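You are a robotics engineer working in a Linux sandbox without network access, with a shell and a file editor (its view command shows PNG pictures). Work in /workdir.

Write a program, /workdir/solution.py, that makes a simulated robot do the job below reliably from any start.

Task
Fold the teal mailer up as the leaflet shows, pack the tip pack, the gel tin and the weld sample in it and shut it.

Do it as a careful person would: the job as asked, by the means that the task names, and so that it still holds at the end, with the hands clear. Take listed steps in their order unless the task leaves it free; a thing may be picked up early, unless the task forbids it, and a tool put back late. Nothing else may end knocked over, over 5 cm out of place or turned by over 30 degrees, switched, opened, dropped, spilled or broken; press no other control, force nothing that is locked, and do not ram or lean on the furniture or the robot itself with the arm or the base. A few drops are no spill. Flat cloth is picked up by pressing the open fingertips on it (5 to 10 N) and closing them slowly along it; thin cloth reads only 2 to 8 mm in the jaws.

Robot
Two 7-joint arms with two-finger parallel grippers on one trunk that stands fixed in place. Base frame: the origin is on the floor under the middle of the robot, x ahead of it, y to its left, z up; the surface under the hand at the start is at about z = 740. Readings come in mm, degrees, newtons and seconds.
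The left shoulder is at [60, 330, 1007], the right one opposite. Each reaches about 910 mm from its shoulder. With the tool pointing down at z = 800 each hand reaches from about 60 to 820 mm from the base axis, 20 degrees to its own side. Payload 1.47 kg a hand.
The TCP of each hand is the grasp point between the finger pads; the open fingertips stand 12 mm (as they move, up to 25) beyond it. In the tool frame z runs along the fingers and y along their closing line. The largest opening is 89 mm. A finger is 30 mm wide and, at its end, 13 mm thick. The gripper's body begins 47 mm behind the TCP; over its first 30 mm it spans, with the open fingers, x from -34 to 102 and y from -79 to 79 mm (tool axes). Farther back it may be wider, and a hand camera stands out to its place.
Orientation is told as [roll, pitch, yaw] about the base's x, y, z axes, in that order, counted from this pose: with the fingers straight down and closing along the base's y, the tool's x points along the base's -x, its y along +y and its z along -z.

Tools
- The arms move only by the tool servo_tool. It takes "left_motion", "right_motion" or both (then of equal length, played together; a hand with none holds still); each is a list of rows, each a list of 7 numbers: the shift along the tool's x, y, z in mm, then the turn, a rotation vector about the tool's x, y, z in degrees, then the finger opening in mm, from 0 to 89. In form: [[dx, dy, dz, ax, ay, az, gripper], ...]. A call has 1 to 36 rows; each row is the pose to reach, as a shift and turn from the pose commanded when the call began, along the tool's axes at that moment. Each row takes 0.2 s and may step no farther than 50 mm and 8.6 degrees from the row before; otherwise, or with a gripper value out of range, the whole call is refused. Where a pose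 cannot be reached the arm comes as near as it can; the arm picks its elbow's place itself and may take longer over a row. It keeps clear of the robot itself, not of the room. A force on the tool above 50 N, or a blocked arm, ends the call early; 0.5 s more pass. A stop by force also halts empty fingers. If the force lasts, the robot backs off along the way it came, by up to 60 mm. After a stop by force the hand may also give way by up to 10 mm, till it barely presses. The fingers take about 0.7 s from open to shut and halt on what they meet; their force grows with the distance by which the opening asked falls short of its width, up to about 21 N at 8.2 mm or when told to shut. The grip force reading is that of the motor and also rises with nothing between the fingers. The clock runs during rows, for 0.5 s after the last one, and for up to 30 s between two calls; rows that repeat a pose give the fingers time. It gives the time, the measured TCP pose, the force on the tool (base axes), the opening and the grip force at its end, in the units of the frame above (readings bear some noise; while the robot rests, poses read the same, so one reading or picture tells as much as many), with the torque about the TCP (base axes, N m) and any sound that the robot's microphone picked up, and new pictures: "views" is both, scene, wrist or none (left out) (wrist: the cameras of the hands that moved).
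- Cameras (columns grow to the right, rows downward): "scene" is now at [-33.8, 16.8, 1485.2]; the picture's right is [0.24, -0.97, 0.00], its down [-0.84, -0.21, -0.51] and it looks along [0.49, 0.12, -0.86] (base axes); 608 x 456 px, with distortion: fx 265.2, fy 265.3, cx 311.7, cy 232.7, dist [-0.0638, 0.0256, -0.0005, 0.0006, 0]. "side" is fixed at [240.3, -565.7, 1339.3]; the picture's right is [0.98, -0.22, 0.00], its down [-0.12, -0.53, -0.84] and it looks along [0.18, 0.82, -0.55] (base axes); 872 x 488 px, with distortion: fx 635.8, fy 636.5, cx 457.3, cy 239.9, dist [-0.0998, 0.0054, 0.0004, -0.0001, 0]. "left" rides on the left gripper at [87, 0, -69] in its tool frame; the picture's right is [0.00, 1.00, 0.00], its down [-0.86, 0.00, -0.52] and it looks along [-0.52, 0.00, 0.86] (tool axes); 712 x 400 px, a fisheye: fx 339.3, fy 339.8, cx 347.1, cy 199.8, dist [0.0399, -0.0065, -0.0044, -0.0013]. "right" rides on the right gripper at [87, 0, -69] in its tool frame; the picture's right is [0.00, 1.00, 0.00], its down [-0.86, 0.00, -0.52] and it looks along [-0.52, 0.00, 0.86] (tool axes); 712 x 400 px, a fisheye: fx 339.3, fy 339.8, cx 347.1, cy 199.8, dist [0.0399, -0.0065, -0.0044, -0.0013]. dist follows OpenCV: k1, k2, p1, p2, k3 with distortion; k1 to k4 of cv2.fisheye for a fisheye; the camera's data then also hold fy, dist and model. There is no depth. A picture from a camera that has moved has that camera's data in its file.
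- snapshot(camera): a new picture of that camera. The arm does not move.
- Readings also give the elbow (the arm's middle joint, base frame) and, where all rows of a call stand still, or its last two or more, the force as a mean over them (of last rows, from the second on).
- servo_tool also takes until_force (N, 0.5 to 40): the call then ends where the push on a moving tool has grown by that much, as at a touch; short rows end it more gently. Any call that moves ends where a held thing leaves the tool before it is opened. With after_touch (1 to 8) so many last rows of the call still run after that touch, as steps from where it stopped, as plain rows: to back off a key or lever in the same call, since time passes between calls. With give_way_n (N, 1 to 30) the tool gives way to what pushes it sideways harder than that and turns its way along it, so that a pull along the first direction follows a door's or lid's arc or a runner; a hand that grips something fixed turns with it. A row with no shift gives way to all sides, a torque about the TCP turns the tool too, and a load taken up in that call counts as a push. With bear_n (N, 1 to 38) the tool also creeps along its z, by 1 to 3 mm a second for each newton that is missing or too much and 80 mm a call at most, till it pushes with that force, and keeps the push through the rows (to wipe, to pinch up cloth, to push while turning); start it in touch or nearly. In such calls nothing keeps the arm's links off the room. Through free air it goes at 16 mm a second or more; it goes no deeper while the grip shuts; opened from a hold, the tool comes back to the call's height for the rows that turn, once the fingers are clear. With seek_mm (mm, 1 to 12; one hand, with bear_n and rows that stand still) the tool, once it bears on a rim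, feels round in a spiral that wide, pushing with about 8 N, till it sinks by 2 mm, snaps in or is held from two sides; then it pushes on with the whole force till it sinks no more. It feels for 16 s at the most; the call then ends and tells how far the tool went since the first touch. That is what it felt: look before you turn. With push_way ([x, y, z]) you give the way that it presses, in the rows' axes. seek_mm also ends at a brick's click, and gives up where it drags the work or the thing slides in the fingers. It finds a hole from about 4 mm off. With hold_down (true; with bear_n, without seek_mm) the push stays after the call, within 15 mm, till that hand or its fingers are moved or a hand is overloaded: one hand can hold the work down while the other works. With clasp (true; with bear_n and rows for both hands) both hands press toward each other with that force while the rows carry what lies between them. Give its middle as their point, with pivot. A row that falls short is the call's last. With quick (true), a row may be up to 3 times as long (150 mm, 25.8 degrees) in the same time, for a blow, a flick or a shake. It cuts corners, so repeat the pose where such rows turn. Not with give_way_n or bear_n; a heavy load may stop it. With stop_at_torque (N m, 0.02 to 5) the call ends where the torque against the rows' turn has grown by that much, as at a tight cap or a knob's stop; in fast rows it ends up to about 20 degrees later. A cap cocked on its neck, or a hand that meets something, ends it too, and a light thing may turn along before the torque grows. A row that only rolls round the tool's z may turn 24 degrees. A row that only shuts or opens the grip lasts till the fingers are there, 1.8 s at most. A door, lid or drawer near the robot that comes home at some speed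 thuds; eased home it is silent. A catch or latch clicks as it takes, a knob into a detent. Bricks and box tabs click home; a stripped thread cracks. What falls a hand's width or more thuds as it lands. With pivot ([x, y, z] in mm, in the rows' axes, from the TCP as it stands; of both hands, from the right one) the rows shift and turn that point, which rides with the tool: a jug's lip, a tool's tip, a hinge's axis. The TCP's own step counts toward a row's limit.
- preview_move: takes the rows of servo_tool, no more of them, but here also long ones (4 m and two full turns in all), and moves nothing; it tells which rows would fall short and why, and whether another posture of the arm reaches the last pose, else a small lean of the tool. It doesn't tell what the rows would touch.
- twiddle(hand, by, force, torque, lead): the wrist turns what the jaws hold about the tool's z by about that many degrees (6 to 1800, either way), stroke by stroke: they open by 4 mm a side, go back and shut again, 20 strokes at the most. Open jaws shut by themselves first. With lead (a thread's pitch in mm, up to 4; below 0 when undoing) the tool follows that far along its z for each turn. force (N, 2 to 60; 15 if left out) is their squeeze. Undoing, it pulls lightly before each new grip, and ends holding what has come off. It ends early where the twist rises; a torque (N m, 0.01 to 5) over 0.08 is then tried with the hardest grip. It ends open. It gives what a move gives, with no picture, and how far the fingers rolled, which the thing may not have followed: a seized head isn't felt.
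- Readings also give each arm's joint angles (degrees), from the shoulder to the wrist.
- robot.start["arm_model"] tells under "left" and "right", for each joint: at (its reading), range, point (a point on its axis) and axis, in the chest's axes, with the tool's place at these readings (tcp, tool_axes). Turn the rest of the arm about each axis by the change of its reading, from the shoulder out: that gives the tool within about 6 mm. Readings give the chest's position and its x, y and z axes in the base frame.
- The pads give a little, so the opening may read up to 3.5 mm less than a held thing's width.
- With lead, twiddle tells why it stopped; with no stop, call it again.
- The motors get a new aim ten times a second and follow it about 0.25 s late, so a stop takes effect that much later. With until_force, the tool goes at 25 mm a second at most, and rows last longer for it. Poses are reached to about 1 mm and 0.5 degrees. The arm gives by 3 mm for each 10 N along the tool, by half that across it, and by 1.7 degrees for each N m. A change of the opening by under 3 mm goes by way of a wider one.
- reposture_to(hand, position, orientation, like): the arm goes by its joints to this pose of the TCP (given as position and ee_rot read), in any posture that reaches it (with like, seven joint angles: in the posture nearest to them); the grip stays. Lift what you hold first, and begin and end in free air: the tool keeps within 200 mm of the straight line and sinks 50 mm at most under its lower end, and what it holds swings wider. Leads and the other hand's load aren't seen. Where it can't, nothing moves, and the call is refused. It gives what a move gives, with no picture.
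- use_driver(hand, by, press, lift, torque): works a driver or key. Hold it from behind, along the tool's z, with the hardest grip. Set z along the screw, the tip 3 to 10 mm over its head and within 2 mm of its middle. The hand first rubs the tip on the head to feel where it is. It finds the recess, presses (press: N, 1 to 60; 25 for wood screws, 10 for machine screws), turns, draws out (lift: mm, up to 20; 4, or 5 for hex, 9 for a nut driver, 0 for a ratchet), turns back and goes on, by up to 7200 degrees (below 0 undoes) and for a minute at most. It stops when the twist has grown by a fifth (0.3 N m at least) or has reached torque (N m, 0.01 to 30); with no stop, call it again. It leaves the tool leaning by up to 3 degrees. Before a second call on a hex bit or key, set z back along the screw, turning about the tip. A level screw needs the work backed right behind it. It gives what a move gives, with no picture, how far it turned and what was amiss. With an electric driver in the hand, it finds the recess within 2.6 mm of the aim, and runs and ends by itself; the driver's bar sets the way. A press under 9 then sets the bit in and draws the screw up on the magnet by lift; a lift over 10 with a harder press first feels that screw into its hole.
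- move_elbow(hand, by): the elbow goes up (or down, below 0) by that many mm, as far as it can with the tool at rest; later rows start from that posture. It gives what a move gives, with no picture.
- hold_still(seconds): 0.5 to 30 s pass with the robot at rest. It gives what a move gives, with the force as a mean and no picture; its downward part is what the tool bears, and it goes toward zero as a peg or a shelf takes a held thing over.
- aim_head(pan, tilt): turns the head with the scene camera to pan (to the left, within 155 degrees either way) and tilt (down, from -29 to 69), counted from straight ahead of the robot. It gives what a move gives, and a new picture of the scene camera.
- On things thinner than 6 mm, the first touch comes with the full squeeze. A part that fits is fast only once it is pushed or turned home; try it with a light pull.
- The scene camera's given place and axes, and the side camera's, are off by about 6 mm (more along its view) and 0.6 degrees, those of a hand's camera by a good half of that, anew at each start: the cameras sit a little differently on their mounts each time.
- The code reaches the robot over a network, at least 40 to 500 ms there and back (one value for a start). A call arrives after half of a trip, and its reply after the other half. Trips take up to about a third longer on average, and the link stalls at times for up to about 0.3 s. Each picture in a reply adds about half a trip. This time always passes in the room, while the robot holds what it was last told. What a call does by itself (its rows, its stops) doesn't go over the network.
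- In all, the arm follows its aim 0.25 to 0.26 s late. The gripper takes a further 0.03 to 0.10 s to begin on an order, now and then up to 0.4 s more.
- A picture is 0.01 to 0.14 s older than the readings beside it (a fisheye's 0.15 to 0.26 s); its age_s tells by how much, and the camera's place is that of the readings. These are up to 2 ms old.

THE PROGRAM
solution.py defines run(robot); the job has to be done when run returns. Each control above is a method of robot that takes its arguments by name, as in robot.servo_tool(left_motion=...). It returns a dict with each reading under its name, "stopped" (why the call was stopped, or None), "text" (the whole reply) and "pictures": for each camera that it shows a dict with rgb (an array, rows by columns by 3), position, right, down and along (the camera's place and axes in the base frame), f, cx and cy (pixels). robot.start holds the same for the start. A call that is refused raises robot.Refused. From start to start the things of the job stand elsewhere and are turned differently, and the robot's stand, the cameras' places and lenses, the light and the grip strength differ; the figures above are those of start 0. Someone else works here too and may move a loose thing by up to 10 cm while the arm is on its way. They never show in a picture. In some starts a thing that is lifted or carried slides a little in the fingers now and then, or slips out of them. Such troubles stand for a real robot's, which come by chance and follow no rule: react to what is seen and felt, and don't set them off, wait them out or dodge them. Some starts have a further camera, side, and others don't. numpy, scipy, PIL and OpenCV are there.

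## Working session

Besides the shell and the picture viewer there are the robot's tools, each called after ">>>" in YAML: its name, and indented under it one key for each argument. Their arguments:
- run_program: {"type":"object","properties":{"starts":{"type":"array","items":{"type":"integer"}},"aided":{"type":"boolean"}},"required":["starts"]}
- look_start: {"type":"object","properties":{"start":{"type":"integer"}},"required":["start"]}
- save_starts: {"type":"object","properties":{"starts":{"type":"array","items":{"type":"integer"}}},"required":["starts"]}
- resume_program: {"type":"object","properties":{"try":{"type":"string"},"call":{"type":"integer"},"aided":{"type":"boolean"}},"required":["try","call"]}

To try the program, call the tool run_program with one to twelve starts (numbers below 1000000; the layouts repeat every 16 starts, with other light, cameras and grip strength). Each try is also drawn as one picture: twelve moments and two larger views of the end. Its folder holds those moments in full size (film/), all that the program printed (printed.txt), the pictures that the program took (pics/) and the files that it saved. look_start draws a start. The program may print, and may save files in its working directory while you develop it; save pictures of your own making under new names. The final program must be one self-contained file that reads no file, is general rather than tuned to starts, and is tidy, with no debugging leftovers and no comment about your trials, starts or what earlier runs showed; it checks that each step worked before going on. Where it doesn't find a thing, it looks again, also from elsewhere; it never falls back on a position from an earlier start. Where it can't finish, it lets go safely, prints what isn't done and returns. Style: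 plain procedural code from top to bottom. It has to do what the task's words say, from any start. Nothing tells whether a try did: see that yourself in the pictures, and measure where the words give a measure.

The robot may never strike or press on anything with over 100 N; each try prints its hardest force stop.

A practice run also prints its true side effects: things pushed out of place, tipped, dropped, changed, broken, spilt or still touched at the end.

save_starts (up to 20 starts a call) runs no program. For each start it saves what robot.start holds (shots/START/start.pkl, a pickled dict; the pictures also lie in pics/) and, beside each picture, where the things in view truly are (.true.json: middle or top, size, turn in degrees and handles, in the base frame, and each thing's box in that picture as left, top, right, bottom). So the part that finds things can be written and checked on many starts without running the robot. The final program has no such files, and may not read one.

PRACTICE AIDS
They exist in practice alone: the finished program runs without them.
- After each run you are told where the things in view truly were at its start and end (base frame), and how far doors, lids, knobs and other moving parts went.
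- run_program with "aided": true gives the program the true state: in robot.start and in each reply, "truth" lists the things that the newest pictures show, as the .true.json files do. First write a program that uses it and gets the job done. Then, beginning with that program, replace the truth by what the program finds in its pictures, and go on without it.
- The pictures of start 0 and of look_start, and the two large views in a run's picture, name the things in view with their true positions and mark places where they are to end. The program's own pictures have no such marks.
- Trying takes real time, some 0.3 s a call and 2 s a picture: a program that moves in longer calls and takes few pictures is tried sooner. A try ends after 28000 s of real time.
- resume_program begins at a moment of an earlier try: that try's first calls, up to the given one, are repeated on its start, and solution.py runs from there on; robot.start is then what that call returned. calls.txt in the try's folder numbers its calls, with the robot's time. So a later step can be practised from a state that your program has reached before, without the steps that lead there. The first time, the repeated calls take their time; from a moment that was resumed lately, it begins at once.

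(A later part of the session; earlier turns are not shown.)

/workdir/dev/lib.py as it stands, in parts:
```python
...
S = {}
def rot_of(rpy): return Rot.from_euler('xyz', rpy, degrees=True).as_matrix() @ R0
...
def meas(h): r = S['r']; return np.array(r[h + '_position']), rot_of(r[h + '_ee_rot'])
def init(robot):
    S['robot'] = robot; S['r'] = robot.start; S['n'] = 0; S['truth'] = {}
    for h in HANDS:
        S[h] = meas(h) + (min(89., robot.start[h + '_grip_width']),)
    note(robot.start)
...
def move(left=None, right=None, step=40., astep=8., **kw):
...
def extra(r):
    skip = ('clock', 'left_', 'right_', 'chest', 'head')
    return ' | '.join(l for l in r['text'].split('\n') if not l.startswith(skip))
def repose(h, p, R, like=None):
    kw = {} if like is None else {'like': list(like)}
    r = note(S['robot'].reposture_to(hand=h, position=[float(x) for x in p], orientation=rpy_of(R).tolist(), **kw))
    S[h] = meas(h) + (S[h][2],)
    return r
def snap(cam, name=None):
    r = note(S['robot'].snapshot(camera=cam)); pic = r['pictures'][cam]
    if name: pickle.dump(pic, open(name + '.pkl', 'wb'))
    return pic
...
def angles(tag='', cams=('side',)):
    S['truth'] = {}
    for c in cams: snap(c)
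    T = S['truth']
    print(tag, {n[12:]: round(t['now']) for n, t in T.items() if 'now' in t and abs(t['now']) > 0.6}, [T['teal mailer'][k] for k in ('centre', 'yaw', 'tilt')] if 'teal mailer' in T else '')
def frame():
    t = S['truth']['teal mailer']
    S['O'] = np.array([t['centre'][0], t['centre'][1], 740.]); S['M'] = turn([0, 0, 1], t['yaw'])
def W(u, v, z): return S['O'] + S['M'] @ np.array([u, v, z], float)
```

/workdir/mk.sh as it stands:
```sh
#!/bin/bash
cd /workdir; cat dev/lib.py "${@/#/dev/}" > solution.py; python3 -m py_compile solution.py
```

```bash
cd /workdir; ls runs/002_start0 runs/002_start0/pics runs/002_start0/film; head -12 runs/002_start0/printed.txt | cut -c1-300; cat runs/002_start0/calls.txt | cut -c1-200|head -30
```

```text
runs/002_start0:
blank0.pkl
blank1.pkl
blank2.pkl
calls.txt
film
film.png
leaf.pkl
pics
printed.txt
solution.py

runs/002_start0/film:
00_0s.png
01_5s.png
02_5s.png
03_12s.png
04_18s.png
05_18s.png
06_24s.png
07_24s.png
08_30s.png
09_36s.png
10_36s.png
11_40s.png

runs/002_start0/pics:
000_left.json
000_left.png
000_right.json
000_right.png
000_scene.json
000_scene.png
000_side.json
000_side.png
002_left.json
002_left.png
004_left.json
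004_left.png
007_left.json
007_left.png
010_left.json
010_left.png
014_side.json
014_side.png
015_right.json
015_right.png
031_side.json
031_side.png
dict_keys(['stopped', 'text', 'clock', 'left_position', 'left_ee_rot', 'left_contact_force', 'left_ft_torque', 'left_grip_width', 'left_grip_force', 'left_joint angles', 'left_elbow', 'right_position', 'right_ee_rot', 'right_contact_force', 'right_ft_torque', 'right_grip_width', 'right_grip_force', 
look left p [501.7 238.6 894. ] rot [0.2, 31.1, 0.0] F [0.2, 0.6, -0.1] g 88.6 q [  19   26  -11   94    8   91 -175] left joints allow a turn about the tool's z of: [0.0, -360.0]
look left p [436.4 335.3 895.7] rot [0.2, 31.0, 0.1] F [-0.2, -0.8, 0.4] g 88.6 q [ -28   14   29  113   -6   86 -175] left joints allow a turn about the tool's z of: [0.0, -350.0]
look left p [610.8 246.7 896.8] rot [0.1, 31.0, 0.0] F [-0.4, -0.4, 0.0] g 88.6 q [  -5   56   27   48  -14  110 -164] left joints allow a turn about the tool's z of: [10.0, -360.0]
leaf left p [480.2 120.2 949.3] rot [0.0, -35.0, -0.1] F [-0.3, 0.4, 0.9] g 88.6 q [ -16  -20   46  148  -13   16 -137] left joints allow a turn about the tool's z of: [50.0, -360.0]
touch right p [330.1  30.7 764.6] rot [-0.2, 0.2, -0.2] F [-0.1, 0.9, 0.5] g 0.0 q [  39   18   14  132   -8   30 -120] right joints allow a turn about the tool's z of: [340.0, -90.0] | stopped in row 9 (right hand): the force on the tool changed by as much as was asked; the commanded pose now lies 
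clock: 17.4
left_position: [402.0, 400.3, 900.1]
left_ee_rot: [0.0, -0.1, -0.1]
left_contact_force: [0.4, -0.3, 0.0]
left_ft_torque: [0.03, -0.01, 0.0]
left_grip_width: 0.1
1 2.1 s servo_tool
2 2.4 s snapshot
3 4.8 s servo_tool
4 5.1 s snapshot
5 8.0 s servo_tool
6 8.3 s snapshot
7 11.8 s servo_tool
8 12.1 s snapshot
9 14.7 s servo_tool
10 17.4 s servo_tool
11 17.7 s snapshot
12 18.2 s snapshot
13 19.9 s servo_tool
14 21.3 s servo_tool
15 23.6 s servo_tool
16 24.6 s servo_tool
17 26.0 s servo_tool
18 28.5 s servo_tool
19 30.0 s servo_tool
20 31.4 s servo_tool
21 34.1 s servo_tool
22 35.6 s servo_tool
23 37.1 s servo_tool
24 39.2 s servo_tool
25 39.5 s snapshot
```

View /workdir/runs/002_start0/film.png

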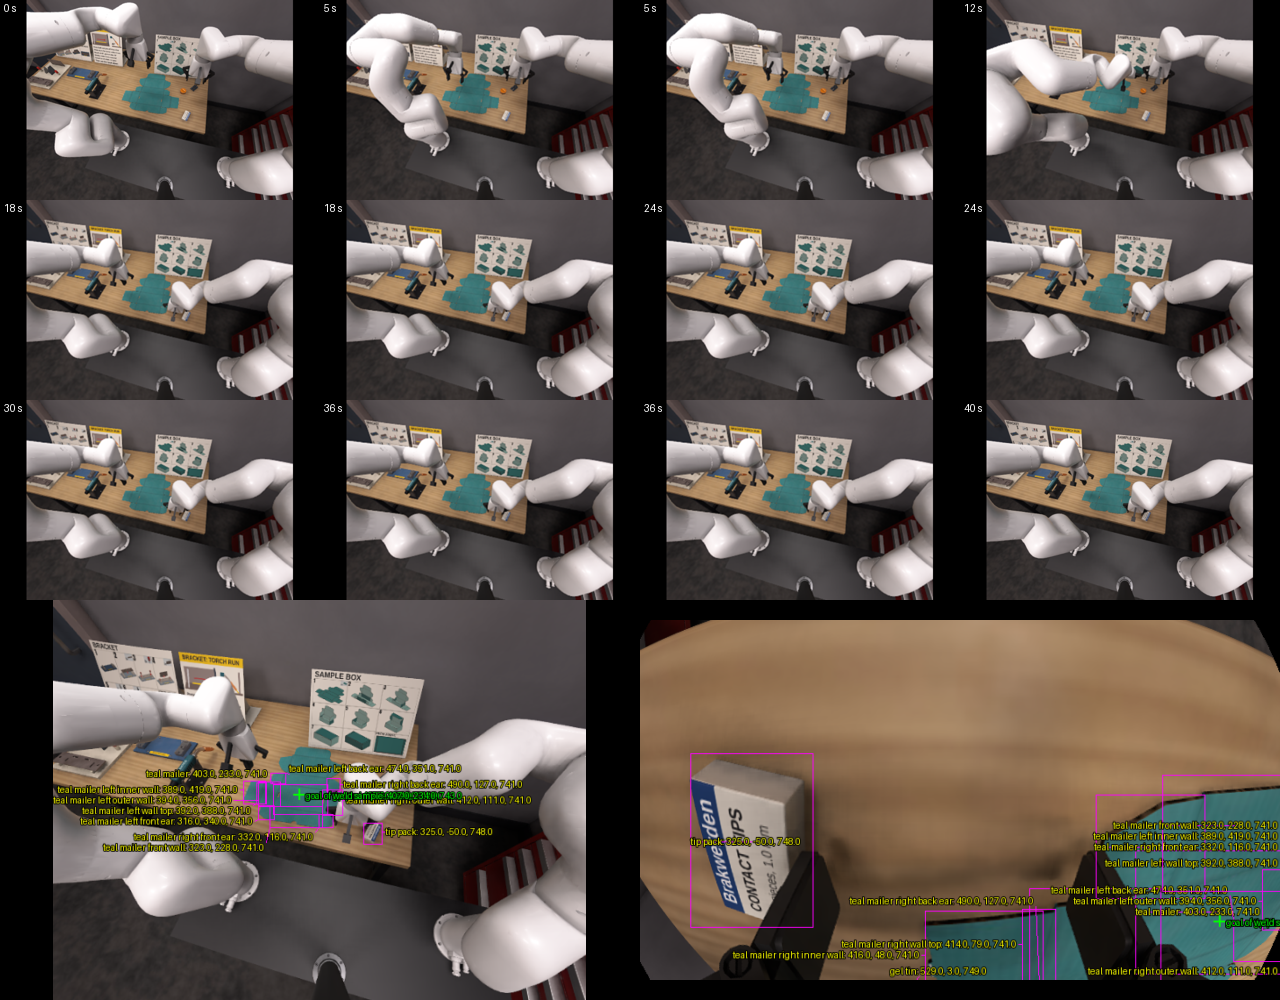

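```bash
cd /workdir; cat > tools.py <<'E'
import numpy as np, cv2, json, glob, os, sys
def load(png):
    c=json.load(open(png[:-4]+'.json')); c['rgb']=cv2.imread(png)[:,:,::-1].copy(); return c
def project(c,P):
    P=np.asarray(P,float); d=P-np.array(c['position'])
    x=d@np.array(c['right']); y=d@np.array(c['down']); z=d@np.array(c['along']); k=c['dist']
    if c['model']=='fisheye':
        r=np.hypot(x,y)+1e-9; t=np.arctan2(r,z); td=t*(1+k[0]*t**2+k[1]*t**4+k[2]*t**6+k[3]*t**8)
        a,b=x/r*td,y/r*td
    else:
        x=x/z;y=y/z;r2=x*x+y*y; s=1+k[0]*r2+k[1]*r2**2+k[4]*r2**3
        a=x*s+2*k[2]*x*y+k[3]*(r2+2*x*x); b=y*s+k[2]*(r2+2*y*y)+2*k[3]*x*y
    return np.stack([c['f']*a+c['cx'],c['fy']*b+c['cy']],-1)
def ortho(c,O,yaw,ur,vr,z,s=2):
    u=np.arange(ur[0],ur[1],1/s); v=np.arange(vr[1],vr[0],-1/s); U,V=np.meshgrid(u,v)
    a=np.radians(yaw); P=np.stack([O[0]+U*np.cos(a)-V*np.sin(a),O[1]+U*np.sin(a)+V*np.cos(a),U*0+z],-1)
    q=project(c,P).astype(np.float32); return cv2.remap(c['rgb'][:,:,::-1],q[...,0],q[...,1],cv2.INTER_CUBIC)
def last(): return sorted(glob.glob('/workdir/runs/*'))[-1]
def sheet(files,out,cols=3,w=560,crop=None):
    ims=[]
    for f in files:
        im=cv2.imread(f)
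        if crop and 'side' in f: im=im[crop[1]:crop[3],crop[0]:crop[2]]
        im=cv2.resize(im,(w,int(im.shape[0]*w/im.shape[1])),interpolation=cv2.INTER_CUBIC if w>im.shape[1] else cv2.INTER_AREA)
        cv2.putText(im,os.path.basename(f)[:-4],(5,16),0,.5,(0,255,255),1); ims.append(im)
    h=max(i.shape[0] for i in ims); ims=[cv2.copyMakeBorder(i,0,h-i.shape[0],0,0,0) for i in ims]
    while len(ims)%cols: ims.append(ims[0]*0)
    cv2.imwrite(out,np.vstack([np.hstack(ims[i:i+cols]) for i in range(0,len(ims),cols)]))
E
python3 - <<'E'
from tools import *
r='runs/002_start0/pics/'
c=load(r+'002_left.png')
o=ortho(c,(403,233),-86,(-240,240),(-130,280),743,s=2.5)
for u in range(-240,241,20): cv2.line(o,(int((u+240)*2.5),0),(int((u+240)*2.5),8),(255,255,255)); cv2.putText(o,str(u),(int((u+240)*2.5)-12,20),0,.35,(255,255,255))
for v in range(-120,281,20): cv2.line(o,(0,int((280-v)*2.5)),(8,int((280-v)*2.5)),(255,255,255)); cv2.putText(o,str(v),(10,int((280-v)*2.5)+4),0,.35,(255,255,255))
cv2.imwrite('tmp/a.png',o)
im=cv2.imread(r+'010_left.png')[::-1,::-1]
cv2.imwrite('tmp/b.png',cv2.resize(im,None,fx=1.6,fy=1.6,interpolation=cv2.INTER_CUBIC))
sheet([r+'014_side.png',r+'031_side.png'],'tmp/c.png',2,600,(250,100,650,488))
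E
```

```text
(no output)
```

View /workdir/tmp/a.png

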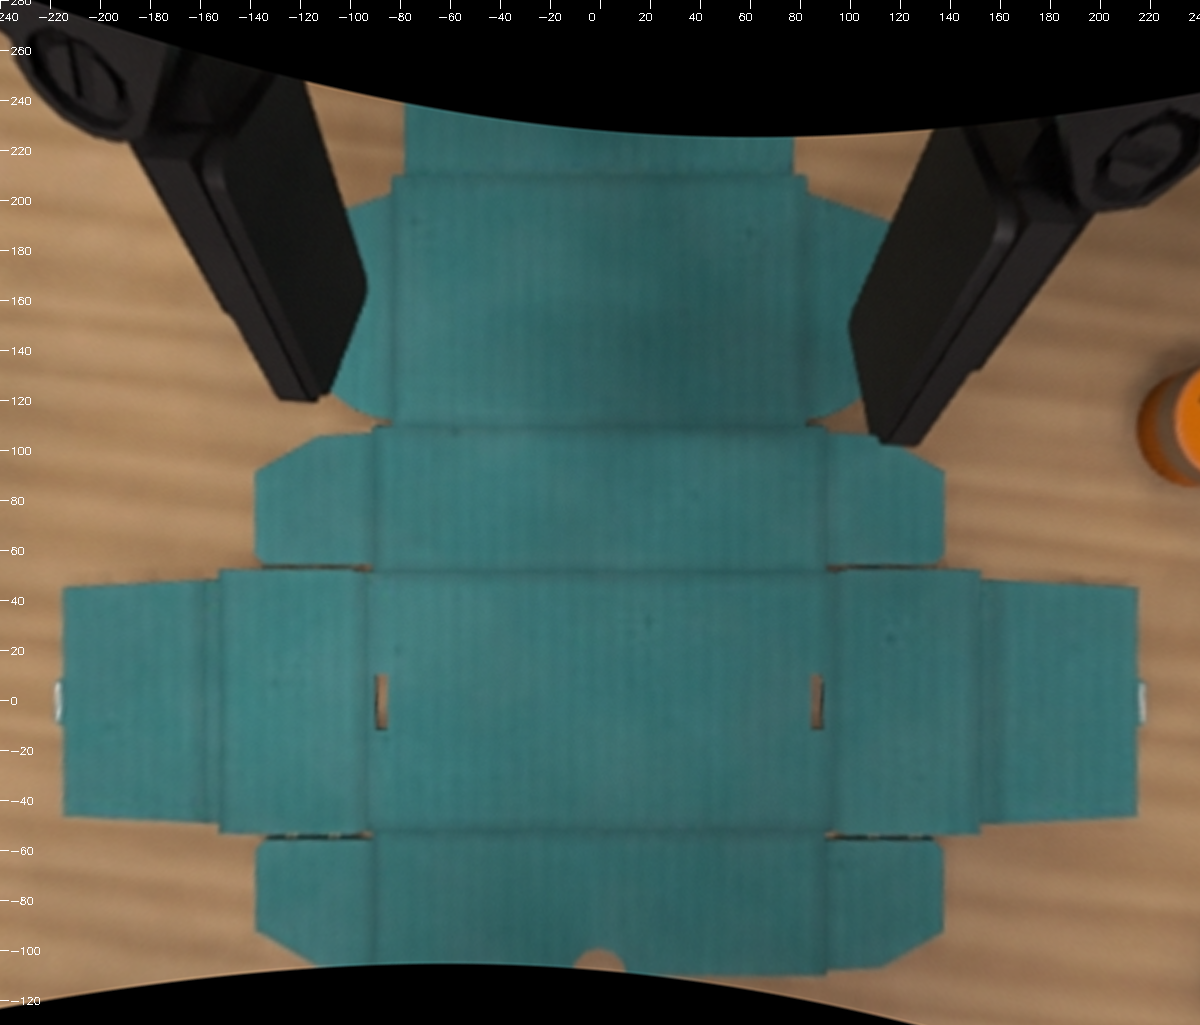

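View /workdir/tmp/b.png

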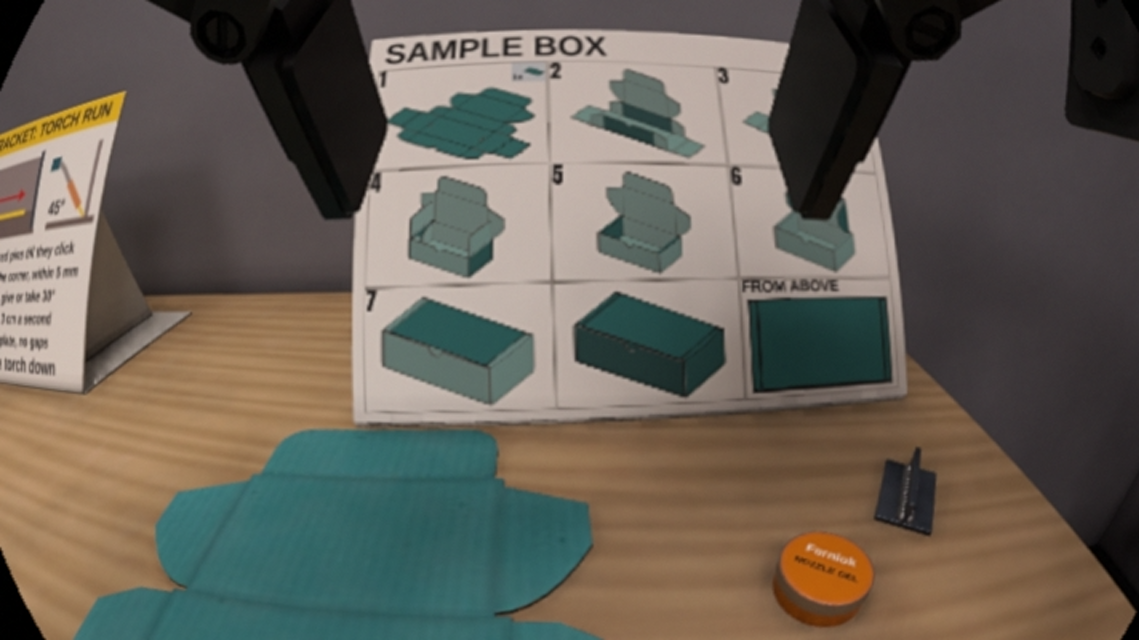

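View /workdir/tmp/c.png

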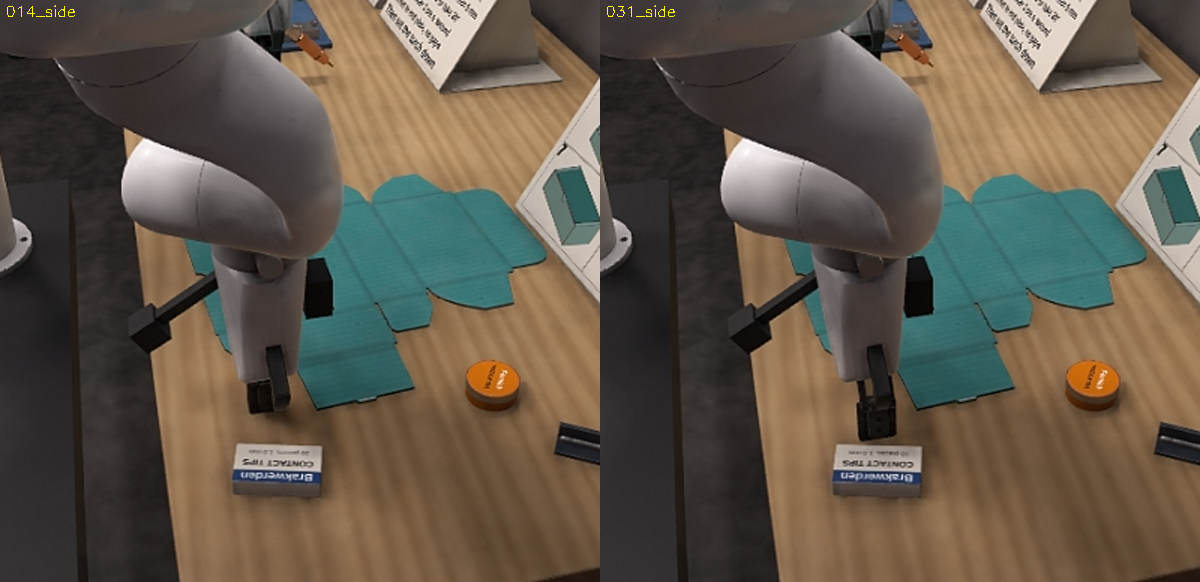

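```bash
cd /workdir && cat >> dev/lib.py <<'E'
def tipoff(g): return float(np.interp(g, [0, 20, 40, 60, 75, 89], [24.6, 25., 24.2, 21.1, 17.3, 12.]))
def tool(z, x):
    """orientation from finger direction and camera side, in the mailer frame"""
    z = np.array(z, float); z /= np.linalg.norm(z); x = np.array(x, float); x -= z * (x @ z); x /= np.linalg.norm(x)
    return S['M'] @ np.column_stack([x, np.cross(z, x), z])
def at(p, R, g=0., off=(0, 0, 0)):
    """pose that puts the point off (tool axes, from the middle of the fingertips) at p (mailer frame)"""
    return (W(*p) - R @ (np.array(off, float) + [0, 0, tipoff(g)]), R, g)
def shift(h, d): return (S[h][0] + S['M'] @ np.array(d, float), S[h][1], S[h][2])
def where(h, off=(0, 0, 0)):
    p, R = meas(h); return S['M'].T @ (p + R @ (np.array(off, float) + [0, 0, tipoff(S[h][2])]) - S['O'])
def force(h): return S['M'].T @ np.array(S['r'][h + '_contact_force'])
def st(tag, h, off=(0,0,0)): print(tag, h, 'tip', where(h, off), 'F', force(h), 'q', np.round(S['r'][h + '_joint angles']).astype(int), S['r']['stopped'] or '', S['r'].get('sound', ''))
E
cat > dev/e2.py <<'E'
def run(robot):
    init(robot); frame()
    RL=tool([0.5,0,-0.87],[0,-1,0]); RR=tool([-0.0,0,-1],[0,-1,0])
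    move(left=at((-50,20,60),RL), right=at((70,-125,60),RR))
    move(left=at((-50,20,15),RL), right=at((70,-135,10),RR))
    move(left=at((-50,20,0),RL),until_force=5,step=3); st('hold','left')
    move(left=[S['left']]*3,bear_n=15,push_way=list(S['left'][1].T@[0,0,-1.]),hold_down=True); st('hold','left'); print(extra(S['r']))
    move(right=at((70,-135,-3),RR),until_force=4,step=2); st('table','right')
    move(right=shift('right',(0,0,0.5)))
    move(right=shift('right',(0,25,0)),until_force=4,step=1.5); st('edge','right',(-15,0,0)); print(extra(S['r']))
    angles('edge',('right',))
    p0=S['right'][0]; r=58
    for a0,a1 in ((0,15),(15,30),(30,50)):
        move(right=[(p0+S['M']@np.array([0,0.7+r*(1-np.cos(a)),r*np.sin(a)*0.85]),RR,0) for a in np.radians(np.linspace(a0,a1,5)[1:])]); st('arc','right',(-15,0,0)); st('','left')
        angles('arc',('right',))
    p1=S['right'][0]
    for v in (-70,-54,-40,-25,-10):
        move(right=at((70,v,40),RR,0,(-15,0,0)),step=8); st('push','right',(-15,0,0))
        angles('push',('right',))
        move(right=at((70,-100,40),RR,0,(-15,0,0)),step=15)
        angles('free',('right',))
    robot.hold_still(seconds=20)
    angles('later',('right','side'))
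E
./mk.sh e2.py
```

```text
(no output)
```

>>> run_program:
  starts: [0]
  aided: true

```text
start 0: the program ran to its end; ended at 68 s after 37 calls; force stops 0; side effects: sample box is still touched; picture: runs/003_start0/film.png
truly, at the start (base frame, mm): teal mailer middle [403.0, 233.0, 741.0], turned -86.0 degrees; tip pack middle [325.0, -50.0, 748.0], turned 165.0 degrees; teal mailer inside top [407.0, 234.0, 743.0], turned -86.0 degrees; gel tin middle [529.0, 3.0, 749.0], turned -124.0 degrees; weld sample middle [588.0, -79.0, 749.0], turned 147.0 degrees; teal mailer right inner wall middle [416.0, 48.0, 741.0], turned to -0.0 degrees (shut 90.0, open 0.0); teal mailer right wall top middle [414.0, 79.0, 741.0], turned to -0.0 degrees (shut 90.0, open 0.0); teal mailer right outer wall middle [412.0, 111.0, 741.0], turned to -0.0 degrees (shut 90.0, open 0.0); teal mailer right back ear middle [490.0, 127.0, 741.0], turned to 0.0 degrees (shut 90.0, open 0.0); teal mailer back wall middle [483.0, 239.0, 741.0], turned to -0.0 degrees (shut 90.0, open 0.0); teal mailer left back ear middle [474.0, 351.0, 741.0], turned to 0.0 degrees (shut 90.0, open 0.0); teal mailer left outer wall middle [394.0, 356.0, 741.0], turned to -0.0 degrees (shut 90.0, open 0.0); teal mailer right front ear middle [332.0, 116.0, 741.0], turned to -0.0 degrees (shut 90.0, open 0.0); teal mailer lid middle [562.0, 245.0, 741.0], turned to -0.0 degrees (shut 90.0, open 0.0); teal mailer left wall top middle [392.0, 388.0, 741.0], turned to -0.0 degrees (shut 90.0, open 0.0); teal mailer front wall middle [323.0, 228.0, 741.0], turned to 0.0 degrees (shut 90.0, open 0.0)
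truly, at the end (base frame, mm): teal mailer middle [403.0, 233.0, 741.0], turned -86.0 degrees; tip pack middle [325.0, -50.0, 748.0], turned 165.0 degrees; teal mailer inside top [407.0, 234.0, 743.0], turned -86.0 degrees; gel tin middle [529.0, 3.0, 749.0], turned -124.0 degrees; weld sample middle [588.0, -79.0, 749.0], turned 147.0 degrees; teal mailer left outer wall middle [395.0, 356.0, 742.0], turned to 0.0 degrees (shut 90.0, open 0.0); teal mailer left back ear middle [474.0, 351.0, 742.0], turned to 0.0 degrees (shut 90.0, open 0.0); teal mailer right front ear middle [332.0, 116.0, 742.0], turned to -0.0 degrees (shut 90.0, open 0.0); teal mailer back wall middle [484.0, 239.0, 741.0], turned to 0.0 degrees (shut 90.0, open 0.0); teal mailer left wall top middle [392.0, 388.0, 742.0], turned to -0.0 degrees (shut 90.0, open 0.0); teal mailer front wall middle [323.0, 228.0, 742.0], turned to 0.0 degrees (shut 90.0, open 0.0); teal mailer left front ear middle [316.0, 340.0, 742.0], turned to 0.0 degrees (shut 90.0, open 0.0); teal mailer left inner wall middle [390.0, 419.0, 742.0], turned to -0.0 degrees (shut 90.0, open 0.0); teal mailer right outer wall middle [412.0, 111.0, 742.0], turned to 0.0 degrees (shut 90.0, open 0.0); teal mailer left lid wing middle [555.0, 347.0, 741.0], turned to 0.0 degrees (shut 90.0, open 0.0); teal mailer lid middle [562.0, 245.0, 742.0], turned to -0.0 degrees (shut 90.0, open 0.0)
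truly, parts that move: teal mailer right inner wall turns from 90 (shut) to 0 (open) degrees: -0 at the start, -0 to -0 on the way, -0 at the end; teal mailer right wall top turns from 90 (shut) to 0 (open) degrees: -0 at the start, -0 to -0 on the way, -0 at the end; teal mailer right outer wall turns from 90 (shut) to 0 (open) degrees: -0 at the start, -0 to -0 on the way, 0 at the end; teal mailer right back ear turns from 90 (shut) to 0 (open) degrees: 0 at the start, 0 to 0 on the way, 0 at the end; teal mailer back wall turns from 90 (shut) to 0 (open) degrees: -0 at the start, -0 to -0 on the way, 0 at the end; teal mailer left back ear turns from 90 (shut) to 0 (open) degrees: 0 at the start, 0 to 0 on the way, 0 at the end; teal mailer left outer wall turns from 90 (shut) to 0 (open) degrees: -0 at the start, -0 to -0 on the way, 0 at the end; teal mailer right front ear turns from 90 (shut) to 0 (open) degrees: -0 at the start, -0 to -0 on the way, -0 at the end
-53 -106  148  -44   33 -159]  
left joints allow a turn about the tool's z of: [30.0, -360.0]
table right tip [  72.1 -134.1   -0.1] F [-0.1  0.3 -0.1] q [  50   30   17  115  -13   37 -109] stopped in row 7 (right hand): the force on the tool changed by as much as was asked; the commanded pose now lies on the row's line, as far along as the tool got 
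edge right tip [  71.4 -118.9    0. ] F [ 0.9 -0.5  0.9] q [  50   30   17  115  -13   37 -109] stopped in row 2 (right hand): the force on the tool changed by as much as was asked; the commanded pose now lies on the row's line, as far along as the tool got 
right joints allow a turn about the tool's z of: [330.0, -90.0] | stopped in row 2 (right hand): the force on the tool changed by as much as was asked; the commanded pose now lies on the row's line, as far along as the tool got
edge {} [[403.0, 233.0, 741.0], -86.0, 0]
arc right tip [  70.9 -116.2   13.2] F [-1.   0.5  0.5] q [  49   28   17  114  -13   39 -110]  
 left tip [-49.8  20.5   5.2] F [-1.6 -3.4 14.8] q [  85  -53 -106  148  -44   33 -160]  
arc {} [[403.0, 233.0, 741.0], -86.0, 0]
arc right tip [  71.4 -110.4   24. ] F [ 0.1 -0.9  0. ] q [  48   27   18  114  -12   41 -111]  
 left tip [-49.8  20.6   5.1] F [-2.  -3.4 14.8] q [  85  -53 -106  148  -44   33 -160]  
arc {} [[403.0, 233.0, 741.0], -86.0, 0]
arc right tip [ 71.1 -97.6  36.9] F [0.5 0.5 1.6] q [  47   27   18  112  -12   43 -112]  
 left tip [-49.7  20.6   5.2] F [-1.4 -3.  14.5] q [  85  -53 -106  148  -44   33 -160]  
arc {} [[403.0, 233.0, 741.0], -86.0, 0]
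push right tip [ 70.1 -69.   39.5] F [-0.1  0.1  0. ] q [  46   29   18  108  -12   45 -115]  
push {} [[403.0, 233.0, 741.0], -86.0, 0]
free {} [[403.0, 233.0, 741.0], -86.0, 0]
push right tip [ 69.8 -53.7  40.2] F [-0.3 -0.4  0.8] q [  44   30   18  105  -12   46 -116]  
push {} [[403.0, 233.0, 741.0], -86.0, 0]
free {} [[403.0, 233.0, 741.0], -86.0, 0]
push right tip [ 70.4 -39.7  39.7] F [-0.5  0.6 -0.5] q [  44   32   16  103  -12   46 -118]  
push {} [[403.0, 233.0, 741.0], -86.0, 0]
free {} [[403.0, 233.0, 741.0], -86.0, 0]
push right tip [ 69.9 -25.1  40.4] F [-0.3  0.5  0.3] q [  43   33   17  101  -12   48 -118]  
push {} [[403.0, 233.0, 741.0], -86.0, 0]
free {} [[403.0, 233.0, 741.0], -86.0, 0]
push right tip [ 70.  -10.4  39.3] F [ 0.7 -0.1  0. ] q [  43   35   16   98  -12   49 -120]  
push {} [[403.0, 233.0, 741.0], -86.0, 0]
free {} [[403.0, 233.0, 741.0], -86.0, 0]
later {} [[403.0, 233.0, 741.0], -86.0, 0]
```

```bash
cd /workdir && python3 - <<'E'
s=open('dev/lib.py').read()
s=s.replace("def init(robot):\n","LOG = open('log.txt', 'w', buffering=1)\ndef print(*a): LOG.write(' '.join(str(x) for x in a) + '\\n')\ndef init(robot):\n")
s=s.replace("S['r']['stopped'] or '', S['r'].get('sound', ''))","(S['r']['stopped'] or '')[:18], S['r'].get('sound', ''))")
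open('dev/lib.py','w').write(s)
E
cat > dev/e3.py <<'E'
def err(h):
    p,R=meas(h); return S['M'].T@(p-S[h][0]), Rot.from_matrix(R@S[h][1].T).as_rotvec(degrees=True)
def run(robot):
    init(robot); frame()
    RL=tool([0.5,0,-0.87],[0,-1,0]); RR=tool([-0.0,0,-1],[0,-1,0])
    move(left=at((-50,20,60),RL), right=at((70,-125,60),RR)); print(*err('right'))
    for d in [(0,0,0),(0,0,0),(0,0,-1),(0,0,-1),(0,0,1),(0,0,1),(0,1,0),(0,1,0),(0,-1,0),(0,-1,0),(0,10,0),(0,0,0),(0,-10,0),(0,0,-10),(0,0,10),(30,0,0),(-30,0,0)]:
        move(right=shift('right',d)); print(d,*err('right'))
    move(left=at((-50,20,15),RL), right=at((70,-130,6),RR))
    move(left=at((-50,20,0),RL),until_force=5,step=3); st('hold','left')
    move(left=[S['left']]*3,bear_n=15,push_way=list(S['left'][1].T@[0,0,-1.]),hold_down=True); st('hold','left'); print(extra(S['r']))
    move(right=[S['right']]*3,bear_n=1.5); st('table','right',(-15,0,0))
    move(right=shift('right',(0,-108.5-where('right',(-15,0,0))[1],0)),bear_n=1.5,step=2); st('edge','right',(-15,0,0))
    angles('edge',('right',))
    p0=S['right'][0]; r=58
    for a0,a1 in ((0,15),(15,30),(30,50)):
        move(right=[(p0+S['M']@np.array([0,0.7+r*(1-np.cos(a)),r*np.sin(a)*0.85]),RR,0) for a in np.radians(np.linspace(a0,a1,5)[1:])]); st('arc','right',(-15,0,0)); st('','left')
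        angles('arc',('right',))
    p1=S['right'][0]
    for v in (-70,-54,-40,-25,-10):
        move(right=at((70,v,40),RR,0,(-15,0,0)),step=8); st('push','right',(-15,0,0))
        angles('push',('right',))
        move(right=at((70,-100,40),RR,0,(-15,0,0)),step=15)
        angles('free',('right',))
    robot.hold_still(seconds=20)
    angles('later',('right','side'))
E
./mk.sh e3.py; cat > lg <<'E'
#!/bin/bash
d=$(ls -d /workdir/runs/* | tail -${1:-1}); for x in $d; do echo "== $x"; cut -c1-${W:-260} $x/log.txt; done
E
chmod +x lg
```

```text
(no output)
```

>>> run_program:
  starts: [0]
  aided: true

```text
start 0: the program ran to its end; ended at 82 s after 53 calls; force stops 0; side effects: sample box is still touched; picture: runs/004_start0/film.png
truly, at the start (base frame, mm): teal mailer middle [403.0, 233.0, 741.0], turned -86.0 degrees; tip pack middle [325.0, -50.0, 748.0], turned 165.0 degrees; teal mailer inside top [407.0, 234.0, 743.0], turned -86.0 degrees; gel tin middle [529.0, 3.0, 749.0], turned -124.0 degrees; weld sample middle [588.0, -79.0, 749.0], turned 147.0 degrees; teal mailer right inner wall middle [416.0, 48.0, 741.0], turned to -0.0 degrees (shut 90.0, open 0.0); teal mailer right wall top middle [414.0, 79.0, 741.0], turned to -0.0 degrees (shut 90.0, open 0.0); teal mailer right outer wall middle [412.0, 111.0, 741.0], turned to -0.0 degrees (shut 90.0, open 0.0); teal mailer right back ear middle [490.0, 127.0, 741.0], turned to 0.0 degrees (shut 90.0, open 0.0); teal mailer back wall middle [483.0, 239.0, 741.0], turned to -0.0 degrees (shut 90.0, open 0.0); teal mailer left back ear middle [474.0, 351.0, 741.0], turned to 0.0 degrees (shut 90.0, open 0.0); teal mailer left outer wall middle [394.0, 356.0, 741.0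], turned to -0.0 degrees (shut 90.0, open 0.0); teal mailer right front ear middle [332.0, 116.0, 741.0], turned to -0.0 degrees (shut 90.0, open 0.0); teal mailer lid middle [562.0, 245.0, 741.0], turned to -0.0 degrees (shut 90.0, open 0.0); teal mailer left wall top middle [392.0, 388.0, 741.0], turned to -0.0 degrees (shut 90.0, open 0.0); teal mailer front wall middle [323.0, 228.0, 741.0], turned to 0.0 degrees (shut 90.0, open 0.0)
truly, at the end (base frame, mm): teal mailer middle [404.0, 233.0, 741.0], turned -86.0 degrees; tip pack middle [325.0, -50.0, 748.0], turned 165.0 degrees; teal mailer inside top [408.0, 233.0, 743.0], turned -86.0 degrees; gel tin middle [529.0, 3.0, 749.0], turned -124.0 degrees; weld sample middle [588.0, -79.0, 749.0], turned 147.0 degrees; teal mailer left outer wall middle [395.0, 355.0, 742.0], turned to 0.0 degrees (shut 90.0, open 0.0); teal mailer left back ear middle [474.0, 351.0, 742.0], turned to 0.0 degrees (shut 90.0, open 0.0); teal mailer right front ear middle [334.0, 115.0, 742.0], turned to -0.0 degrees (shut 90.0, open 0.0); teal mailer back wall middle [484.0, 239.0, 741.0], turned to 0.0 degrees (shut 90.0, open 0.0); teal mailer left wall top middle [392.0, 387.0, 742.0], turned to -0.0 degrees (shut 90.0, open 0.0); teal mailer front wall middle [324.0, 227.0, 742.0], turned to 1.0 degrees (shut 90.0, open 0.0); teal mailer left front ear middle [317.0, 339.0, 742.0], turned to 0.0 degrees (shut 90.0, open 0.0); teal mailer left inner wall middle [390.0, 419.0, 742.0], turned to -0.0 degrees (shut 90.0, open 0.0); teal mailer right outer wall middle [413.0, 111.0, 742.0], turned to 0.0 degrees (shut 90.0, open 0.0); teal mailer left lid wing middle [555.0, 348.0, 741.0], turned to 0.0 degrees (shut 90.0,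 open 0.0); teal mailer lid middle [563.0, 245.0, 742.0], turned to -0.0 degrees (shut 90.0, open 0.0)
truly, parts that move: teal mailer right inner wall turns from 90 (shut) to 0 (open) degrees: -0 at the start, -0 to -0 on the way, -0 at the end; teal mailer right wall top turns from 90 (shut) to 0 (open) degrees: -0 at the start, -0 to -0 on the way, -0 at the end; teal mailer right outer wall turns from 90 (shut) to 0 (open) degrees: -0 at the start, -0 to -0 on the way, 0 at the end; teal mailer right back ear turns from 90 (shut) to 0 (open) degrees: 0 at the start, 0 to 0 on the way, 0 at the end; teal mailer back wall turns from 90 (shut) to 0 (open) degrees: -0 at the start, -0 to -0 on the way, 0 at the end; teal mailer left back ear turns from 90 (shut) to 0 (open) degrees: 0 at the start, 0 to 0 on the way, 0 at the end; teal mailer left outer wall turns from 90 (shut) to 0 (open) degrees: -0 at the start, -0 to -0 on the way, 0 at the end; teal mailer right front ear turns from 90 (shut) to 0 (open) degrees: -0 at the start, -0 to -0 on the way, -0 at the end
```

```bash
cd /workdir && ./lg
```

```text
== /workdir/runs/004_start0
[-0.1 -0.6 -2.1] [-0.2 -0.  -0.3]
(0, 0, 0) [ 0.1 -0.4 -1.6] [ 0.   0.  -0.2]
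(0, 0, 0) [ 0.  -0.4 -1.6] [ 0.   0.  -0.2]
(0, 0, -1) [-0.2 -0.3 -1. ] [ 0.   0.  -0.2]
(0, 0, -1) [ 0.1 -0.4 -0.6] [ 0.   0.  -0.2]
(0, 0, 1) [ 0.1 -0.4 -0.6] [ 0.   0.  -0.2]
(0, 0, 1) [ 0.1 -0.4 -1.6] [ 0.   0.  -0.2]
(0, 1, 0) [-0.3 -0.4 -0.6] [ 0.   0.  -0.2]
(0, 1, 0) [-0.3  0.2 -0.6] [ 0.   0.  -0.2]
(0, -1, 0) [ 0.  -0.2 -0.7] [ 0.   0.  -0.2]
(0, -1, 0) [ 0.1 -0.1 -0.9] [ 0.   0.  -0.2]
(0, 10, 0) [-0.7 -0.  -0.1] [ 0.   0.  -0.2]
(0, 0, 0) [-0.6  0.1  0.1] [ 0.   0.  -0.2]
(0, -10, 0) [-0.2 -0.2 -0.2] [ 0.   0.  -0.3]
(0, 0, -10) [0.1 0.3 0.2] [ 0.   0.  -0.2]
(0, 0, 10) [ 0.8  0.2 -0.4] [ 0.   0.  -0.2]
(30, 0, 0) [1.5 0.5 1. ] [ 0.  -0.1 -0.2]
(-30, 0, 0) [1.9 2.2 0.1] [-0.1 -0.  -0.3]
hold left tip [-50.8  21.1   6.5] F [-0.4  0.2  2.2] q [  85  -53 -106  148  -43   34 -159] stopped in row 5 ( 
hold left tip [-50.5  21.4   5.3] F [-1.7 -1.1 13.7] q [  85  -53 -106  148  -44   33 -159]  
left joints allow a turn about the tool's z of: [30.0, -360.0]
table right tip [  71.  -115.     4.5] F [-0.3 -0.7 -0.1] q [  49   30   17  114  -14   38 -109]  
edge right tip [  71.  -108.9    1.4] F [-0.2 -1.4 -0.1] q [  49   30   17  113  -14   38 -109]  
edge {} [[403.0, 233.0, 741.0], -86.0, 0]
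arc right tip [  71.4 -105.8   14.8] F [ 0.   0.5 -0.4] q [  48   29   18  113  -13   40 -110]  
 left tip [-50.4  21.6   5.2] F [-1.7 -1.7 14.6] q [  85  -53 -106  148  -44   33 -159]  
arc {'front wall': 1} [[404.0, 233.0, 741.0], -86.0, 0]
arc right tip [ 70.9 -99.5  26.8] F [-0.2  0.2  0.8] q [  47   28   18  112  -13   42 -111]  
 left tip [-50.4  21.5   5.2] F [-1.8 -0.6 13.7] q [  85  -53 -106  148  -44   33 -159]  
arc {'front wall': 1} [[404.0, 233.0, 741.0], -86.0, 0]
arc right tip [ 70.  -86.7  40.9] F [-0.2  0.7 -0.1] q [  46   28   18  110  -12   44 -112]  
 left tip [-50.4  21.6   5.2] F [-1.1 -0.9 15.1] q [  85  -53 -106  148  -44   33 -159]  
arc {'front wall': 1} [[404.0, 233.0, 741.0], -86.0, 0]
push right tip [ 69.9 -69.4  40.5] F [ 0.1  0.3 -0.3] q [  45   29   18  107  -12   45 -114]  
push {'front wall': 1} [[404.0, 233.0, 741.0], -86.0, 0]
free {'front wall': 1} [[404.0, 233.0, 741.0], -86.0, 0]
push right tip [ 69.1 -53.5  40.4] F [ 0.7 -0.3  0.2] q [  44   31   18  105  -13   46 -115]  
push {'front wall': 1} [[404.0, 233.0, 741.0], -86.0, 0]
free {'front wall': 1} [[404.0, 233.0, 741.0], -86.0, 0]
push right tip [ 70.5 -38.4  40.2] F [-0.7  0.2 -0.1] q [  44   32   17  103  -12   47 -117]  
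push {'front wall': 1} [[404.0, 233.0, 741.0], -86.0, 0]
free {'front wall': 1} [[404.0, 233.0, 741.0], -86.0, 0]
push right tip [ 70.7 -24.9  40.8] F [-0.5 -0.4 -1.1] q [  42   33   18  101  -13   48 -118]  
push {'front wall': 1} [[404.0, 233.0, 741.0], -86.0, 0]
free {'front wall': 1} [[404.0, 233.0, 741.0], -86.0, 0]
push right tip [70.4 -9.4 40.6] F [0.3 0.2 0.2] q [  42   35   17   98  -13   49 -119]  
push {'front wall': 1} [[404.0, 233.0, 741.0], -86.0, 0]
free {'front wall': 1} [[404.0, 233.0, 741.0], -86.0, 0]
later {'front wall': 1} [[404.0, 233.0, 741.0], -86.0, 0]
```

```bash
cd /workdir && cat >> dev/lib.py <<'E'
def settle(h, goal=None, tol=0.5, n=3):
    goal = goal or S[h]
    for _ in range(n):
        e = goal[0] - meas(h)[0]
        if np.linalg.norm(e) < tol: break
        move(**{h: (S[h][0] + e, S[h][1], S[h][2])})
def press(h, f, way=(0, 0, -1), n=3, **kw):
    return move(**{h: [S[h]] * n}, bear_n=f, push_way=list(S[h][1].T @ S['M'] @ np.array(way, float)), **kw)
E
cat > dev/e4.py <<'E'
def run(robot):
    init(robot); frame()
    move(left=([420,520,1000],rot_of([0,0,0]),0))
    for name,x,tilts in (('y',[0,-1,0],(0,4,10,20,30,40,48)),('x',[1,0,0],(-55,-40,-25,-10,-4,0,4,10,20,30))):
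        for t in tilts:
            a=np.radians(t); R=tool([-np.sin(a),0,-np.cos(a)],x)
            move(right=at((60,0,60),R)); move(right=at((60,0,22),R))
            move(right=at((60,0,0),R),until_force=3,step=3); press('right',3,n=6)
            print(name,t,where('right'),force('right'),S['r']['right_ft_torque'],S['r']['right_joint angles'])
            move(right=at((60,0,60),R))
    R=tool([0,0,-1],[1,0,0])
    move(right=at((140,0,150),R))
    Rc=tool([1,0,-0.2],[0,0,1])
    for g,x in ((0,[1,0,0]),(89,[1,0,0]),(0,[0,-1,0])):
        R=tool([0,0,-1],x)
        move(right=at((140,0,150),R,g))
        if g==0 and x[0]==1: repose('left',*at((0,0,160),Rc,89)[:2]); move(left=(None,None,89))
        move(right=[S['right']]*3); snap('left',f'g{g}_{x[0]}'); print(meas('right'))
E
./mk.sh e4.py
```

```text
(no output)
```

>>> run_program:
  starts: [0]
  aided: true

```text
start 0: the program ran to its end; ended at 146 s after 98 calls; force stops 0; side effects: none; picture: runs/005_start0/film.png
truly, at the start (base frame, mm): teal mailer middle [403.0, 233.0, 741.0], turned -86.0 degrees; tip pack middle [325.0, -50.0, 748.0], turned 165.0 degrees; teal mailer inside top [407.0, 234.0, 743.0], turned -86.0 degrees; gel tin middle [529.0, 3.0, 749.0], turned -124.0 degrees; weld sample middle [588.0, -79.0, 749.0], turned 147.0 degrees; teal mailer right inner wall middle [416.0, 48.0, 741.0], turned to -0.0 degrees (shut 90.0, open 0.0); teal mailer right wall top middle [414.0, 79.0, 741.0], turned to -0.0 degrees (shut 90.0, open 0.0); teal mailer right outer wall middle [412.0, 111.0, 741.0], turned to -0.0 degrees (shut 90.0, open 0.0); teal mailer right back ear middle [490.0, 127.0, 741.0], turned to 0.0 degrees (shut 90.0, open 0.0); teal mailer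 back wall middle [483.0, 239.0, 741.0], turned to -0.0 degrees (shut 90.0, open 0.0); teal mailer left back ear middle [474.0, 351.0, 741.0], turned to 0.0 degrees (shut 90.0, open 0.0); teal mailer left outer wall middle [394.0, 356.0, 741.0], turned to -0.0 degrees (shut 90.0, open 0.0); teal mailer right front ear middle [332.0, 116.0, 741.0], turned to -0.0 degrees (shut 90.0, open 0.0); teal mailer lid middle [562.0, 245.0, 741.0], turned to -0.0 degrees (shut 90.0, open 0.0); teal mailer left wall top middle [392.0, 388.0, 741.0], turned to -0.0 degrees (shut 90.0, open 0.0); teal mailer front wall middle [323.0, 228.0, 741.0], turned to 0.0 degrees (shut 90.0, open 0.0)
truly, at the end (base frame, mm): teal mailer middle [404.0, 235.0, 742.0], turned -86.0 degrees; tip pack middle [325.0, -50.0, 748.0], turned 165.0 degrees; teal mailer inside top [408.0, 235.0, 743.0], turned -86.0 degrees; gel tin middle [529.0, 3.0, 749.0], turned -124.0 degrees; weld sample middle [588.0, -79.0, 749.0], turned 147.0 degrees; teal mailer right wall top middle [415.0, 80.0, 742.0], turned to -0.0 degrees (shut 90.0, open 0.0); teal mailer right outer wall middle [412.0, 112.0, 742.0], turned to 0.0 degrees (shut 90.0, open 0.0); teal mailer right inner wall middle [417.0, 49.0, 742.0], turned to -0.0 degrees (shut 90.0, open 0.0); teal mailer front wall middle [324.0, 229.0, 742.0], turned to 0.0 degrees (shut 90.0, open 0.0); teal mailer back wall middle [484.0, 240.0, 741.0], turned to 0.0 degrees (shut 90.0, open 0.0); teal mailer right front ear middle [333.0, 117.0, 742.0], turned to 0.0 degrees (shut 90.0, open 0.0); teal mailer right back ear middle [491.0, 128.0, 742.0], turned to 0.0 degrees (shut 90.0, open 0.0); teal mailer left outer wall middle [395.0, 357.0, 742.0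], turned to 0.0 degrees (shut 90.0, open 0.0); teal mailer left front ear middle [317.0, 341.0, 742.0], turned to -0.0 degrees (shut 90.0, open 0.0); teal mailer left back ear middle [474.0, 352.0, 742.0], turned to 0.0 degrees (shut 90.0, open 0.0); teal mailer left wall top middle [392.0, 389.0, 742.0], turned to -0.0 degrees (shut 90.0, open 0.0)
truly, parts that move: teal mailer right inner wall turns from 90 (shut) to 0 (open) degrees: -0 at the start, -0 to -0 on the way, -0 at the end; teal mailer right wall top turns from 90 (shut) to 0 (open) degrees: -0 at the start, -0 to -0 on the way, -0 at the end; teal mailer right outer wall turns from 90 (shut) to 0 (open) degrees: -0 at the start, -0 to -0 on the way, 0 at the end; teal mailer right back ear turns from 90 (shut) to 0 (open) degrees: 0 at the start, 0 to 0 on the way, 0 at the end; teal mailer back wall turns from 90 (shut) to 0 (open) degrees: -0 at the start, -0 to -0 on the way, 0 at the end; teal mailer left back ear turns from 90 (shut) to 0 (open) degrees: 0 at the start, 0 to 0 on the way, 0 at the end; teal mailer left outer wall turns from 90 (shut) to 0 (open) degrees: -0 at the start, -0 to -0 on the way, 0 at the end; teal mailer right front ear turns from 90 (shut) to 0 (open) degrees: -0 at the start, -0 to -0 on the way, 0 at the end
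```

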